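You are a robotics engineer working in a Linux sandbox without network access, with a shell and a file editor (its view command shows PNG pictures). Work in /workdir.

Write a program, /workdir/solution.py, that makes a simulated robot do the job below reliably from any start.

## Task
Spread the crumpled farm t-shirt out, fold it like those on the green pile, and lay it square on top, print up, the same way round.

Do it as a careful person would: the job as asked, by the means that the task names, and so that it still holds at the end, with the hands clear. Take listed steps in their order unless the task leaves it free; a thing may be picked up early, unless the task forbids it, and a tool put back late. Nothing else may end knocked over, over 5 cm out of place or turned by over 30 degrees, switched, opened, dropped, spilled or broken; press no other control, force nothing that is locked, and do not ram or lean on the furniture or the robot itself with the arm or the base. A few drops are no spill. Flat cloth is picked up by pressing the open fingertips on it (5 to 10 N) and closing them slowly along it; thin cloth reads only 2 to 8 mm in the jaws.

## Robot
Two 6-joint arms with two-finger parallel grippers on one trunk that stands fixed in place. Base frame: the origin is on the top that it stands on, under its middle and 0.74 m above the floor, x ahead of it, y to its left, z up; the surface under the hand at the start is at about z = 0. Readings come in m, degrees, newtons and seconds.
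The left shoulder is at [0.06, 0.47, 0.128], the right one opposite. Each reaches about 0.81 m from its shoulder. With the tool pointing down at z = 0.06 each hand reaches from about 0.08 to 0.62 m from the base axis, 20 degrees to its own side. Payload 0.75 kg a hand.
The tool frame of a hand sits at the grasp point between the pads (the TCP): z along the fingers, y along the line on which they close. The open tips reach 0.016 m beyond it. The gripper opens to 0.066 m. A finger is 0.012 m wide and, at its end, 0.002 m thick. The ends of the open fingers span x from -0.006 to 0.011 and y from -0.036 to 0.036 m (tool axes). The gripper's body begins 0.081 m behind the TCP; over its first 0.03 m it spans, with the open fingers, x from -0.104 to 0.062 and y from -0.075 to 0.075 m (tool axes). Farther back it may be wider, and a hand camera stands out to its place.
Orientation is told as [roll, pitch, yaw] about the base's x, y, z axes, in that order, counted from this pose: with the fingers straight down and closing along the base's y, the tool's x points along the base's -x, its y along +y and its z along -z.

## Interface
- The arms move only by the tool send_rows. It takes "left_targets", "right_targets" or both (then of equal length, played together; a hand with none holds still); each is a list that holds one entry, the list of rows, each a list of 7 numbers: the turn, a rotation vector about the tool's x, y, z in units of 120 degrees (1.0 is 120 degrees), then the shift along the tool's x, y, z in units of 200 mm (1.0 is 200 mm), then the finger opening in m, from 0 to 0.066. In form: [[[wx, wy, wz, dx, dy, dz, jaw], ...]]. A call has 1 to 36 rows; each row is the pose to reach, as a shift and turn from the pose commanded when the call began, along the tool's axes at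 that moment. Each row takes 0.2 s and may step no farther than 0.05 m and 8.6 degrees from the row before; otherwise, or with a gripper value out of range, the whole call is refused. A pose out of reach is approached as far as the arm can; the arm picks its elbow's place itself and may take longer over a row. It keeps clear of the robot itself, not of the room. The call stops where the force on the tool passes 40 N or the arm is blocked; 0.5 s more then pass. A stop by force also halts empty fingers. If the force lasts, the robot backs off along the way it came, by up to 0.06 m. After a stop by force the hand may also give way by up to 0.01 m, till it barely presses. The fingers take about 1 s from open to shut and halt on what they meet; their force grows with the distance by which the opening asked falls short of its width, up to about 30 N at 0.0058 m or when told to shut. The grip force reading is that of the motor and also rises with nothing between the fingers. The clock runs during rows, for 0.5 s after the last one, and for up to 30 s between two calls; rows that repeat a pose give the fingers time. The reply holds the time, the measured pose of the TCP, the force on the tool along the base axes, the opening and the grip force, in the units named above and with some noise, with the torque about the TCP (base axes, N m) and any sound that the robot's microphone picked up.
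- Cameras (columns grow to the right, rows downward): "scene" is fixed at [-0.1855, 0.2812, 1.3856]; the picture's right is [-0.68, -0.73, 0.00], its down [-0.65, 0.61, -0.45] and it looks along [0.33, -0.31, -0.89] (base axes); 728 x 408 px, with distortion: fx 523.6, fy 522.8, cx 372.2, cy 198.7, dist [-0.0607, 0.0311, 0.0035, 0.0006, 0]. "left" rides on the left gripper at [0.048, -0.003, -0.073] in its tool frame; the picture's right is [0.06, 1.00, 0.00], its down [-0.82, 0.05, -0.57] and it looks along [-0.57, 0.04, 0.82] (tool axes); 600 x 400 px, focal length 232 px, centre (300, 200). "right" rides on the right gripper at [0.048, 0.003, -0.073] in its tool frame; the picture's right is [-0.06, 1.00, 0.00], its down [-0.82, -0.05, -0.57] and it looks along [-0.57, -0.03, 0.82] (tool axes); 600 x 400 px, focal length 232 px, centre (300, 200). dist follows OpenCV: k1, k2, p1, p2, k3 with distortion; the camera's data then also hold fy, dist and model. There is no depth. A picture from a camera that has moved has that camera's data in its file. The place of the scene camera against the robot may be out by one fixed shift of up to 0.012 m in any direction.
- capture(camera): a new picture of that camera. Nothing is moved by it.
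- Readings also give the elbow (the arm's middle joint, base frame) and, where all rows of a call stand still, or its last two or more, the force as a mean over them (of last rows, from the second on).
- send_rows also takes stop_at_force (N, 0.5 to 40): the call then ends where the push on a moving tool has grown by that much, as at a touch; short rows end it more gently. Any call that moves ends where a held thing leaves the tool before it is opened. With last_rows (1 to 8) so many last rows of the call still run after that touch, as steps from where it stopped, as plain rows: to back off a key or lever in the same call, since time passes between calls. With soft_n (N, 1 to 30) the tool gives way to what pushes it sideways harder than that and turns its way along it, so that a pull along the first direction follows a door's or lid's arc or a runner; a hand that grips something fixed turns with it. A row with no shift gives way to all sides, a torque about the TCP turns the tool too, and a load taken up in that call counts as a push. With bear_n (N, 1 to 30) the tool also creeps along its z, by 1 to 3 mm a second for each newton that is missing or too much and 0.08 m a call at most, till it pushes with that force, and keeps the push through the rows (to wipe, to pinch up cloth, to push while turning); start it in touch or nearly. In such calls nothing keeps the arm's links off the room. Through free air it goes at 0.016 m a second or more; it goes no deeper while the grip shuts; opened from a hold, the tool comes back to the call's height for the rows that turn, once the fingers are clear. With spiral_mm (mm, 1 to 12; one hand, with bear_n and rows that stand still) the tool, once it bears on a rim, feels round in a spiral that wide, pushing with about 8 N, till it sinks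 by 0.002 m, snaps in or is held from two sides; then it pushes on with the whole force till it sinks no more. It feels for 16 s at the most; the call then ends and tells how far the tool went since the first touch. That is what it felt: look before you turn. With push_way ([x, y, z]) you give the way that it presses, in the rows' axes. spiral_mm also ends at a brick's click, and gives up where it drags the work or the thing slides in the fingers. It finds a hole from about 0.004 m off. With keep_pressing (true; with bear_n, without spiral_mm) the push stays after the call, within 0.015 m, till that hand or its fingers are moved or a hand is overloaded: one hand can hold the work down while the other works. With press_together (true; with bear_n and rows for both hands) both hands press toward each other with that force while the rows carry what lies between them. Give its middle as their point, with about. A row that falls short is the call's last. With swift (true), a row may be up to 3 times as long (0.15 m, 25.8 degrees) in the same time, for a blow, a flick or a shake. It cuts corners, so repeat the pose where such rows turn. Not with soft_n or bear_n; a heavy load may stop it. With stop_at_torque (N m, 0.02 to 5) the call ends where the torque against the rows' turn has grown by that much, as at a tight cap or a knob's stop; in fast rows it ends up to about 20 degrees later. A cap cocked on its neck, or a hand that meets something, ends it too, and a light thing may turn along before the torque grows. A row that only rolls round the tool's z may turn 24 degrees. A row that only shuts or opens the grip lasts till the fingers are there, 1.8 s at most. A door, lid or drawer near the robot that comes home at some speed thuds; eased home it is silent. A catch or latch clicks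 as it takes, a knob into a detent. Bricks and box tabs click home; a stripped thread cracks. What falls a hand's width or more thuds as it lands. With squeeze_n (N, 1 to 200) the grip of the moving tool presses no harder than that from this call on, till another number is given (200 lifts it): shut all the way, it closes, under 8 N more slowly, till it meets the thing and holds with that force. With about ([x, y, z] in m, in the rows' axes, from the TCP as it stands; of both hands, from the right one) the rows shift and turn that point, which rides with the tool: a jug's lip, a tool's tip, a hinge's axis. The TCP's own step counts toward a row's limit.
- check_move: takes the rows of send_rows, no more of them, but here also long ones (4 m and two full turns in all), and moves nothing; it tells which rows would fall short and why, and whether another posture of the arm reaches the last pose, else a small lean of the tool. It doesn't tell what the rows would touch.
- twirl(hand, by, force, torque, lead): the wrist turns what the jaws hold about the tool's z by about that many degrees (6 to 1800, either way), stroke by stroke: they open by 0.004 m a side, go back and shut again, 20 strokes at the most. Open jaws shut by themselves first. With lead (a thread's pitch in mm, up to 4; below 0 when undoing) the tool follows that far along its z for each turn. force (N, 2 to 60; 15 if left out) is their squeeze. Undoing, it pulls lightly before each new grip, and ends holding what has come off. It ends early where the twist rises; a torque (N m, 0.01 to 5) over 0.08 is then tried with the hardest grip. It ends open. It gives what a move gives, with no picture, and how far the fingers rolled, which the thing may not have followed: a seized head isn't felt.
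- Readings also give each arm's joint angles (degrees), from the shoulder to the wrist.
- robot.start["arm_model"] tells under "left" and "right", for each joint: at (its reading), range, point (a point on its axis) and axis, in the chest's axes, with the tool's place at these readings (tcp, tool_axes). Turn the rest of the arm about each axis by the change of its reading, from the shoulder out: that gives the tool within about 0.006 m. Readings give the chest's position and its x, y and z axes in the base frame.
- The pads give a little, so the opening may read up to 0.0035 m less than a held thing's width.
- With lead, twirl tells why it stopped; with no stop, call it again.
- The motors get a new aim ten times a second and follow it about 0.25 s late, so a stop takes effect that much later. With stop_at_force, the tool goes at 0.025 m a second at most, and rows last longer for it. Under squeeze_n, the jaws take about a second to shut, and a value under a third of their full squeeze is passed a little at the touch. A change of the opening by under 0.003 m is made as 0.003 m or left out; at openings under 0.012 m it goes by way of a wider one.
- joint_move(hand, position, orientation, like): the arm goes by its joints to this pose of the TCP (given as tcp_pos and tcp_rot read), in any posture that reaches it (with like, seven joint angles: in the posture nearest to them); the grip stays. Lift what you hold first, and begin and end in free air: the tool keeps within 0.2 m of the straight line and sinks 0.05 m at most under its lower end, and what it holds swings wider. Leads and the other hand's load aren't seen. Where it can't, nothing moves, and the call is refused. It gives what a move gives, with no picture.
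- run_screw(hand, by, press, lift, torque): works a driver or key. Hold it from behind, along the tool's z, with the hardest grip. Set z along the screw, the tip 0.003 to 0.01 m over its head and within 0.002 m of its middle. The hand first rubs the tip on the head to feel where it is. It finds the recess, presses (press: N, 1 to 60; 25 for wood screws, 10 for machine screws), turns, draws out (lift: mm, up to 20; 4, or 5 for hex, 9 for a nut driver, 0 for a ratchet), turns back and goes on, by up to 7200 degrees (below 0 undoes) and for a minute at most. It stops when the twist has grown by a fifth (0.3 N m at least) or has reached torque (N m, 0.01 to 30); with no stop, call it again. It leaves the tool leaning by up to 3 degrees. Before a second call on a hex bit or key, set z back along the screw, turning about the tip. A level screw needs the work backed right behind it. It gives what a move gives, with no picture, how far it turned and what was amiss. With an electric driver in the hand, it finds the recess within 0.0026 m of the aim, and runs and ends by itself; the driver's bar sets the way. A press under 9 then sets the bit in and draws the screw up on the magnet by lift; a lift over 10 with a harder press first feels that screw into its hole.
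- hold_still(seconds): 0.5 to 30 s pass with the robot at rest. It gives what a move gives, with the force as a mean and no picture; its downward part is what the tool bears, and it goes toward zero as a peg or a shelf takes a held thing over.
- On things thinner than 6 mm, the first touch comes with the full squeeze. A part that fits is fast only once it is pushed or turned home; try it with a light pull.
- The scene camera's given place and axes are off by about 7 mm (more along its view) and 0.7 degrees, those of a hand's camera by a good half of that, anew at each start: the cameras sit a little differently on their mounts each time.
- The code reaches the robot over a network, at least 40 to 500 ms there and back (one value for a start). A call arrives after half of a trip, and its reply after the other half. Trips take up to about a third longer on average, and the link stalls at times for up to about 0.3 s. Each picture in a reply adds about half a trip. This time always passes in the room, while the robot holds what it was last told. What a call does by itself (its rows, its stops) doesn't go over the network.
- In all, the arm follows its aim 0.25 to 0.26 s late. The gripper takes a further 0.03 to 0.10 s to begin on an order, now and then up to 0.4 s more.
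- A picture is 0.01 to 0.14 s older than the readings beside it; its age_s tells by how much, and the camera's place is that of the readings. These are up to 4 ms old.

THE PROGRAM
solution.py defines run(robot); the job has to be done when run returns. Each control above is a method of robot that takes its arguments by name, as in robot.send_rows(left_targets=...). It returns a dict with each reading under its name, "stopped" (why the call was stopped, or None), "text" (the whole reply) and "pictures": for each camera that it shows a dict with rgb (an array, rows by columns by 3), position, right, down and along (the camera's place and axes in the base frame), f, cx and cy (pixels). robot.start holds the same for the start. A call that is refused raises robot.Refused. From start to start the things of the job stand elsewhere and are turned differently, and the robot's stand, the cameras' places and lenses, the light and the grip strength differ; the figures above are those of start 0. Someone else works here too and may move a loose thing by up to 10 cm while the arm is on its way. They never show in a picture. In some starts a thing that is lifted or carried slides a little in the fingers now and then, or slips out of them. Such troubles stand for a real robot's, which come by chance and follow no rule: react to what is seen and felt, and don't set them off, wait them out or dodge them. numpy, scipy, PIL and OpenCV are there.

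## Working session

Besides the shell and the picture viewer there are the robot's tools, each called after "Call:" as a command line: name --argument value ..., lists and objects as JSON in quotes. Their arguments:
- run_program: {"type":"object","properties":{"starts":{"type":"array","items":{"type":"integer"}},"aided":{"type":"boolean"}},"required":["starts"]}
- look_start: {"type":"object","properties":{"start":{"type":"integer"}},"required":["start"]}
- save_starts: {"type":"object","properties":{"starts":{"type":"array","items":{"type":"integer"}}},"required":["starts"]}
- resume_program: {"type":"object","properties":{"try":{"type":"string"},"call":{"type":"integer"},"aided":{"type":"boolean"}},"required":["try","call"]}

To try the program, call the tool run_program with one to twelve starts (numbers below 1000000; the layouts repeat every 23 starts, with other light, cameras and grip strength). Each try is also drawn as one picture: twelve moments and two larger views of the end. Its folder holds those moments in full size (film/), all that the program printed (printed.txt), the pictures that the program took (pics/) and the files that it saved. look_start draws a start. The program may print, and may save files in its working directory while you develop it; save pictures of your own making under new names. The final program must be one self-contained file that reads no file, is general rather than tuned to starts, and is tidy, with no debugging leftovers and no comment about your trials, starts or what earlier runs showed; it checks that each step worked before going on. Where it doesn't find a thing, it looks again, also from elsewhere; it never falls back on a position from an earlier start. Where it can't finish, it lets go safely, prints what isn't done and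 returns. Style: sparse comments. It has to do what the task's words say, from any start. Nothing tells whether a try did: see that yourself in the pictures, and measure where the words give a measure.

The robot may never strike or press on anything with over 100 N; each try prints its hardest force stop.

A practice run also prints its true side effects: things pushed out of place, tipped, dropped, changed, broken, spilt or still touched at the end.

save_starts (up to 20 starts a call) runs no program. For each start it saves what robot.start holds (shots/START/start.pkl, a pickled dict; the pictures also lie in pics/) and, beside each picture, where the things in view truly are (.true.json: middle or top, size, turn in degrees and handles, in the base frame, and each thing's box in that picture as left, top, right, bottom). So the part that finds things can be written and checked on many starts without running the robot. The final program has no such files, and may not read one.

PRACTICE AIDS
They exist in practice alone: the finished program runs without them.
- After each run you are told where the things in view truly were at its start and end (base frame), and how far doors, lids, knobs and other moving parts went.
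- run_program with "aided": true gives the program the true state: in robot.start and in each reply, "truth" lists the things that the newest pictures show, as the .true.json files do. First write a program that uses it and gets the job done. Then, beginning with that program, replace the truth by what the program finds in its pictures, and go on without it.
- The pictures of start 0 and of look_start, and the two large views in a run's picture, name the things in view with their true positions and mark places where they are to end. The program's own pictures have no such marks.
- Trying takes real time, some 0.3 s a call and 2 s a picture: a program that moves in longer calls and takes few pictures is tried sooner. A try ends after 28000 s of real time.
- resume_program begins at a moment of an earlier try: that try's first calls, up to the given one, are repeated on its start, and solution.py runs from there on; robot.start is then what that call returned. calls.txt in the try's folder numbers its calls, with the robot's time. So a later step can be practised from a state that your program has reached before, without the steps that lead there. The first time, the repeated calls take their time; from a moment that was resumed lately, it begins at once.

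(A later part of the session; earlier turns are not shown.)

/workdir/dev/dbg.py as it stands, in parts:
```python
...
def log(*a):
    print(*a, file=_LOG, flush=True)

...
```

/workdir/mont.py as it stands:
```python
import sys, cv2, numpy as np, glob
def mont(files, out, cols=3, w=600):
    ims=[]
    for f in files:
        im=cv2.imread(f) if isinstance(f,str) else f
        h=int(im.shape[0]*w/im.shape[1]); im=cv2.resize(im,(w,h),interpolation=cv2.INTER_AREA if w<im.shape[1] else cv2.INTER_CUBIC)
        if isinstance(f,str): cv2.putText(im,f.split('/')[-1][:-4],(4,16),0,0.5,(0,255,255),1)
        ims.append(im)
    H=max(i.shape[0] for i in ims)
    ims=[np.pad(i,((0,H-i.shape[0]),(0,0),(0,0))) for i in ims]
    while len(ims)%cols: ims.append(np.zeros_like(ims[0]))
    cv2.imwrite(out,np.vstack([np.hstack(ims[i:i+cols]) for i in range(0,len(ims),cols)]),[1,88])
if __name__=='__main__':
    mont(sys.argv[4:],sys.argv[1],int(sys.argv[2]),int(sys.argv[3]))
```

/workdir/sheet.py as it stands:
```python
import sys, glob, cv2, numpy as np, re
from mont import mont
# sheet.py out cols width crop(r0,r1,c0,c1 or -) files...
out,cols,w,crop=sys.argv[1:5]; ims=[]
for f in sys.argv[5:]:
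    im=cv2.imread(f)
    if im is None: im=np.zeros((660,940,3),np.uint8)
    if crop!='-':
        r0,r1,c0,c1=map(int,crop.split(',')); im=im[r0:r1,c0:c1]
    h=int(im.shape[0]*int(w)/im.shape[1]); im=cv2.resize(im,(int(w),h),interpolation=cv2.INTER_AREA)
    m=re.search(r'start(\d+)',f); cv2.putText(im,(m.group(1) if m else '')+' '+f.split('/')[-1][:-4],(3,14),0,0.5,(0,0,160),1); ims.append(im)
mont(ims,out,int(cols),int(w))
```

View /workdir/v/a.jpg

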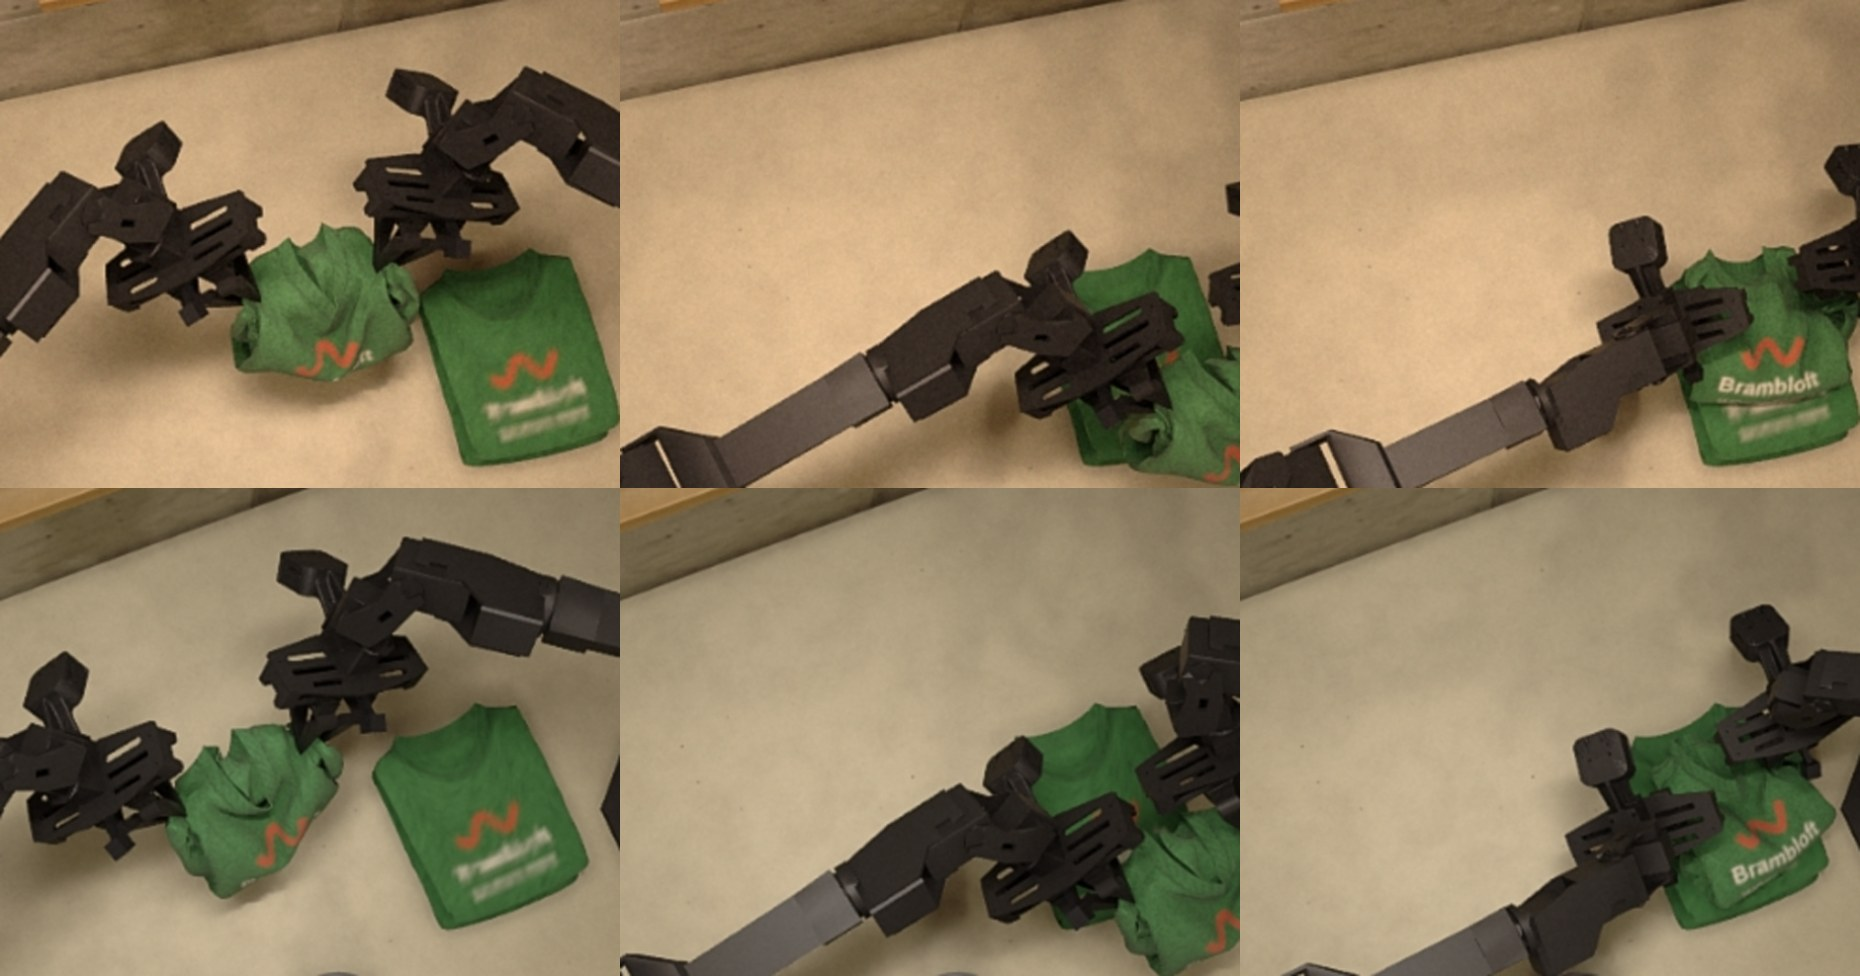

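```bash
cd /workdir && grep -hE "^#(92|93|113) " runs/018_start7/log.txt | sed 's/stopped in.*measured one .\?bear/STOP/' | grep -oE "\| l p=[^|]*g=[0-9.]+"; grep -hE "^#159 " runs/018_start21/log.txt | grep -oE "\| l p=[^|]*g=[0-9.]+"; python3 - <<'E'
import re,glob,numpy as np
R=[]
for f in glob.glob('runs/01[78]_start*/log.txt'):
    L=[l for l in open(f) if 'send_rows' in l]
    for a,l in zip(L,L[1:]):
        if 'bear_n' in l:
            m=re.search(r"\| (\w) p=(\[.*?\]) r=(\[.*?\]) F=(\[.*?\]) w=(\S+) g=(\S+)",l); m0=re.search(r"\| %s p=(\[.*?\])"%m[1],a)
            p=np.array(eval(m[2])); F=np.array(eval(m[4])); sh=np.array([0.06,0.47 if m[1]=='l' else -0.47])
            R.append((np.linalg.norm(p[:2]-sh),np.linalg.norm(F[:2]),F[2],p[2],float(m[5]),float(m[6]),'stop=None' not in l))
R=np.array(R)
for a,b in ((0,.23),(.23,.28),(.28,.35),(.35,.45),(.45,.55),(.55,.8)):
    q=R[(R[:,0]>a)&(R[:,0]<=b)]; print(a,b,len(q),'Fxy',np.percentile(q[:,1],[50,90,100]).round(),'Fz',np.percentile(q[:,2],[10,50,90,100]).round(),'z',np.percentile(q[:,3],[10,50,90]).round(3),'stops',q[:,6].sum())
E
```

```text
| l p=[0.2364, 0.362, 0.0163] r=[-0.7, -0.2, -93.4] F=[-4.1, 1.0, 4.6] w=0.0022 g=23.7
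| l p=[0.2245, 0.3643, 0.0172] r=[-3.1, 0.5, -93.3] F=[-0.5, 1.3, 2.4] w=0.0292 g=0.3
| l p=[0.2516, 0.3675, 0.0163] r=[-0.7, 0.0, -94.0] F=[1.7, -0.3, 0.8] w=0.002 g=22.9
| l p=[0.1272, 0.2613, 0.0199] r=[10.3, 0.2, 177.7] F=[0.2, -3.1, 0.7] w=0.0343 g=0.5
0 0.23 60 Fxy [2. 5. 9.] Fz [ 2.  8. 16. 22.] z [0.016 0.018 0.036] stops 3.0
0.23 0.28 43 Fxy [4. 5. 7.] Fz [ 6.  7. 13. 20.] z [0.016 0.018 0.02 ] stops 0.0
0.28 0.35 61 Fxy [ 2.  4. 15.] Fz [ 6.  7.  9. 15.] z [0.017 0.018 0.02 ] stops 0.0
0.35 0.45 35 Fxy [ 4.  5. 10.] Fz [ 6.  8.  9. 10.] z [0.017 0.018 0.025] stops 0.0
0.45 0.55 109 Fxy [ 5.  7. 10.] Fz [ 6.  8.  9. 12.] z [0.016 0.018 0.021] stops 0.0
0.55 0.8 86 Fxy [ 6.  9. 11.] Fz [ 6.  7.  8. 12.] z [0.016 0.02  0.026] stops 0.0
```

```bash
cd /workdir && for s in 1 19 11 16 12 8 14 20; do echo "== $s"; grep -E "PROFILE|sleeve -?1|hem -?1|rest -?1|STRIP|PACKET|PILE|SEEN [sn]|SEEN there" runs/018_start$s/log.txt | grep -v "PROFILE strip" | cut -c1-110; done; python3 sheet.py v/a.jpg 6 310 70,630,200,700 $(for s in 1 19; do ls runs/018_start$s/s*_flat.jpg | tail -1;  ls runs/018_start$s/s*_fold.jpg | head -5; [ $(ls runs/018_start$s/s*_fold.jpg | wc -l) = 4 ] && echo x/x.jpg; done) 2>/dev/null
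```

```text
== 1
   sleeve 1 [0.354 0.206]
   PROFILE held 1 [0.52  0.143] 180.6   77  144  113   87   59   63   64
   PROFILE fold_sleeve 1 [0.522 0.145] 180.7   76  146  116   90   62   62   61
   hem 1 [0.07  0.154]
   PROFILE fold_hem 1 [0.523 0.147] 181.1   79   87   87   82   76   71   64
   sleeve -1 [ 0.32  -0.238]
   PROFILE held -1 [0.52 0.16] 183.3   70  123   68   55   58   60  nan
   PROFILE fold_sleeve -1 [0.52  0.162] 184.1   70  122   70   58   62   65   67
   hem -1 [ 0.076 -0.129]
   PROFILE fold_hem -1 [0.52  0.164] 184.5  nan   41   52   58   62   65   67
STRIP [0.306 0.135] -0.9 [0.42  0.134] -0.212 0.215
PACKET [0.425 0.14 ] 2.2 [0.2   0.167] -0.1 0.107
PILE [ 0.153 -0.238] 0.8 [0.217 0.18 ] print [  0.008  -0.019 -11.   ] 0.96
   SEEN slid [ -0.022   0.005 -15.   ] 0.45 hold [0. 0. 0.] [array([ 16., -49.]), array([3., 2.])]
   SEEN short [-0.023 -0.006 20.   ] 0.78 hold [0. 0. 4.] [array([  7., -51.]), array([-28.,   5.])]
   SEEN near [ 0.     0.004 -4.   ] 0.57 hold [  0.025   0.025 -16.   ] [array([-29., -29.]), array([-27.,  14
   SEEN there [ 0.006  0.004 -2.   ] 0.58 hold [  0.024   0.017 -12.   ] [array([-28., -32.]), array([-28.,  1
== 19
   sleeve 1 [0.35 0.2 ]
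   PROFILE held 1 [0.492 0.137] 177.7   73  141  112   85   59   50  nan
   PROFILE fold_sleeve 1 [0.494 0.139] 178.4   65  144  117   91   60   49   47
   hem 1 [0.073 0.152]
   PROFILE fold_hem 1 [0.507 0.163] 182.9   74   92   91   78   79   77   75
   sleeve -1 [ 0.314 -0.237]
   PROFILE held -1 [0.507 0.163] 182.9   97   88   82   77   75  nan   74
   PROFILE fold_sleeve -1 [0.507 0.163] 182.9  100   91   86   79   77   76   74
   hem -1 [ 0.001 -0.101]
   PROFILE fold_hem -1 [0.51  0.162] 182.6   92   93   90   84   79   77   73
STRIP [0.292 0.158] -1.1 [0.404 0.182] -0.206 0.202
PACKET [0.41  0.148] 8.2 [0.199 0.223] -0.101 0.109
PILE [ 0.13  -0.225] 0.7 [0.214 0.179] print [-0.004 -0.009 -9.   ] 0.87
   SEEN slid [-0.01   0.018  1.   ] 0.83 hold [0. 0. 0.] [array([  0., -40.]), array([0., 0.])]
   SEEN short [0.013 0.005 9.   ] 0.72 hold [ 0.01  -0.017  3.   ] [array([  0., -36.]), array([-10., -15.])]
   SEEN near [ 0.011 -0.004 -7.   ] 0.77 hold [-0.004 -0.009 -6.   ] [array([  0., -36.]), array([ -7., -13.])
   SEEN there [-0.002 -0.004 -3.   ] 0.67 hold [-0.015 -0.016  1.   ] [array([  0., -36.]), array([-12., -14.]
== 11
   sleeve 1 [0.356 0.207]
   PROFILE held 1 [0.504 0.14 ] 181.9   87  114   92   76   78   84   84
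   PROFILE held 1 [0.504 0.14 ] 181.9   74  111   85   65   70   74   76
   PROFILE fold_sleeve 1 [0.505 0.141] 182.3   71  116   87   66   69   73   74
   hem 1 [0.055 0.131]
   PROFILE fold_hem 1 [0.511 0.15 ] 184.2   68   92   94   94   92   87   86
   sleeve -1 [ 0.33  -0.237]
   PROFILE held -1 [0.51  0.151] 184.2   92   87   74   65   66   54  nan
   PROFILE fold_sleeve -1 [0.51  0.151] 184.7   94   88   75   67   70   70   68
   hem -1 [ 0.007 -0.095]
   PROFILE fold_hem -1 [0.51  0.149] 184.2   74   83   78   72   73   72   69
STRIP [0.292 0.124] 5.4 [0.413 0.165] -0.208 0.21
PACKET [0.197 0.121] 9.5 [0.222 0.187] -0.113 0.111
== 16
   sleeve 1 [0.348 0.209]
   PROFILE held 1 [0.516 0.14 ] 179.2   94  132  105   91   89   89   86
   PROFILE fold_sleeve 1 [0.516 0.141] 179.3   96  138  110   93   91   89   86
   hem 1 [0.046 0.15 ]
   PROFILE fold_hem 1 [0.53  0.162] 183.7   94   94  104  104  101   99   90
   sleeve -1 [ 0.322 -0.24 ]
   PROFILE held -1 [0.53  0.162] 183.8   95  144   89   74   77  nan  nan
   PROFILE fold_sleeve -1 [0.53  0.163] 184.0   94  144   91   75   76   78   74
   hem -1 [ 0.054 -0.157]
   PROFILE fold_hem -1 [0.531 0.162] 183.8   74   78   78   78   78   79   75
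STRIP [0.317 0.137] 3.6 [0.417 0.176] -0.211 0.208
PACKET [0.223 0.13 ] 2.6 [0.228 0.185] -0.116 0.117
== 12
   sleeve 1 [0.334 0.243]
   PROFILE held 1 [0.512 0.137] 179.2   99   90   83   84   85   82   78
   PROFILE fold_sleeve 1 [0.512 0.138] 179.5  102   93   86   86   86   83   78
   hem 1 [0.001 0.103]
   PROFILE fold_hem 1 [0.518 0.146] 181.3   64   86   90   89   88   84   80
   sleeve -1 [ 0.346 -0.211]
   PROFILE held -1 [0.516 0.148] 181.5   85  162  122   84   64  nan   72
   PROFILE fold_sleeve -1 [0.517 0.15 ] 181.9   85  161  125   87   76   74   73
   hem -1 [ 0.066 -0.168]
   PROFILE fold_hem -1 [0.518 0.14 ] 180.3   68   83   87   84   79   76   74
STRIP [0.301 0.137] 1.7 [0.42  0.165] -0.21 0.212
PACKET [0.436 0.14 ] 3.7 [0.204 0.184] -0.103 0.104
PILE [ 0.15  -0.227] 0.1 [0.217 0.18 ] print [-0.006  0.003 -4.   ] 0.94
   SEEN slid [-0.014  0.004  1.   ] 0.8 hold [0. 0. 0.] [array([  8., -44.]), array([0., 0.])]
   SEEN short [ 0.005 -0.011 -1.   ] 0.72 hold [ 0.014 -0.002  3.   ] [array([  0., -40.]), array([-19.,  -9.]
   SEEN near [ 0.004  0.001 -1.   ] 0.63 hold [0.009 0.008 4.   ] [array([  0., -36.]), array([-18.,  -8.])]
   SEEN there [-0.002  0.002  0.   ] 0.59 hold [0.004 0.006 5.   ] [array([  0., -36.]), array([-18., -10.])]
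== 8
   sleeve 1 [0.334 0.24 ]
   PROFILE held 1 [0.508 0.133] 180.0   94  103   82   71   76   78   76
   PROFILE fold_sleeve 1 [0.508 0.134] 180.0   93  106   83   72   78   78   76
   hem 1 [0.053 0.137]
   PROFILE fold_hem 1 [0.514 0.142] 181.8   65   82   88   88   86   83   77
   sleeve -1 [ 0.328 -0.241]
   PROFILE held -1 [0.514 0.142] 181.4   89  145   85   66   65   64  nan
   PROFILE fold_sleeve -1 [0.514 0.143] 181.9   89  145   87   69   70   69   69
   hem -1 [ 0.071 -0.159]
   PROFILE fold_hem -1 [0.517 0.14 ] 181.2   61   65   70   69   70   69   70
STRIP [0.296 0.127] 0.4 [0.414 0.152] -0.208 0.216
PACKET [0.199 0.129] -0.9 [0.224 0.167] -0.113 0.113
== 14
   sleeve 1 [0.328 0.243]
   PROFILE held 1 [0.511 0.149] 178.0   86  106   84   68   65   71   71
   PROFILE fold_sleeve 1 [0.511 0.15 ] 178.1   87  111   87   71   65   71   71
   hem 1 [0.036 0.122]
   PROFILE fold_hem 1 [0.513 0.152] 178.5   79   85   87   88   87   83   74
   sleeve -1 [ 0.325 -0.214]
   PROFILE held -1 [0.513 0.152] 178.4  138  126   90   89  nan   90   89
   PROFILE held -1 [0.513 0.152] 178.5  124  117   80   80  nan   82   81
   PROFILE fold_sleeve -1 [0.512 0.151] 178.4  127  123   84   83   83   84   83
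   hem -1 [ 0.038 -0.164]
   PROFILE fold_hem -1 [0.513 0.152] 178.5   81   82   80   83   83   84   83
STRIP [0.299 0.156] -1.7 [0.422 0.168] -0.212 0.213
PACKET [0.201 0.163] -2.1 [0.222 0.187] -0.112 0.113
== 20
   sleeve 1 [0.351 0.198]
   PROFILE held 1 [0.513 0.131] 178.8   83  126  100   83   71  nan   75
   PROFILE fold_sleeve 1 [0.514 0.132] 179.0   80  136  103   86   73   76   74
   hem 1 [0.055 0.151]
   PROFILE fold_hem 1 [0.519 0.138] 180.2   83   97   99   99   97   95   84
   sleeve -1 [ 0.332 -0.24 ]
   PROFILE held -1 [0.518 0.137] 180.2  111  118   72   72   72   71  nan
   PROFILE fold_sleeve -1 [0.518 0.139] 180.4  110  118   73   74   72   72   73
   hem -1 [ 0.056 -0.143]
   PROFILE fold_hem -1 [0.52  0.137] 180.1   61   66   70   72   72   72   74
STRIP [0.307 0.123] -1.7 [0.423 0.167] -0.212 0.215
PACKET [0.21  0.124] -2.4 [0.226 0.178] -0.115 0.114
```

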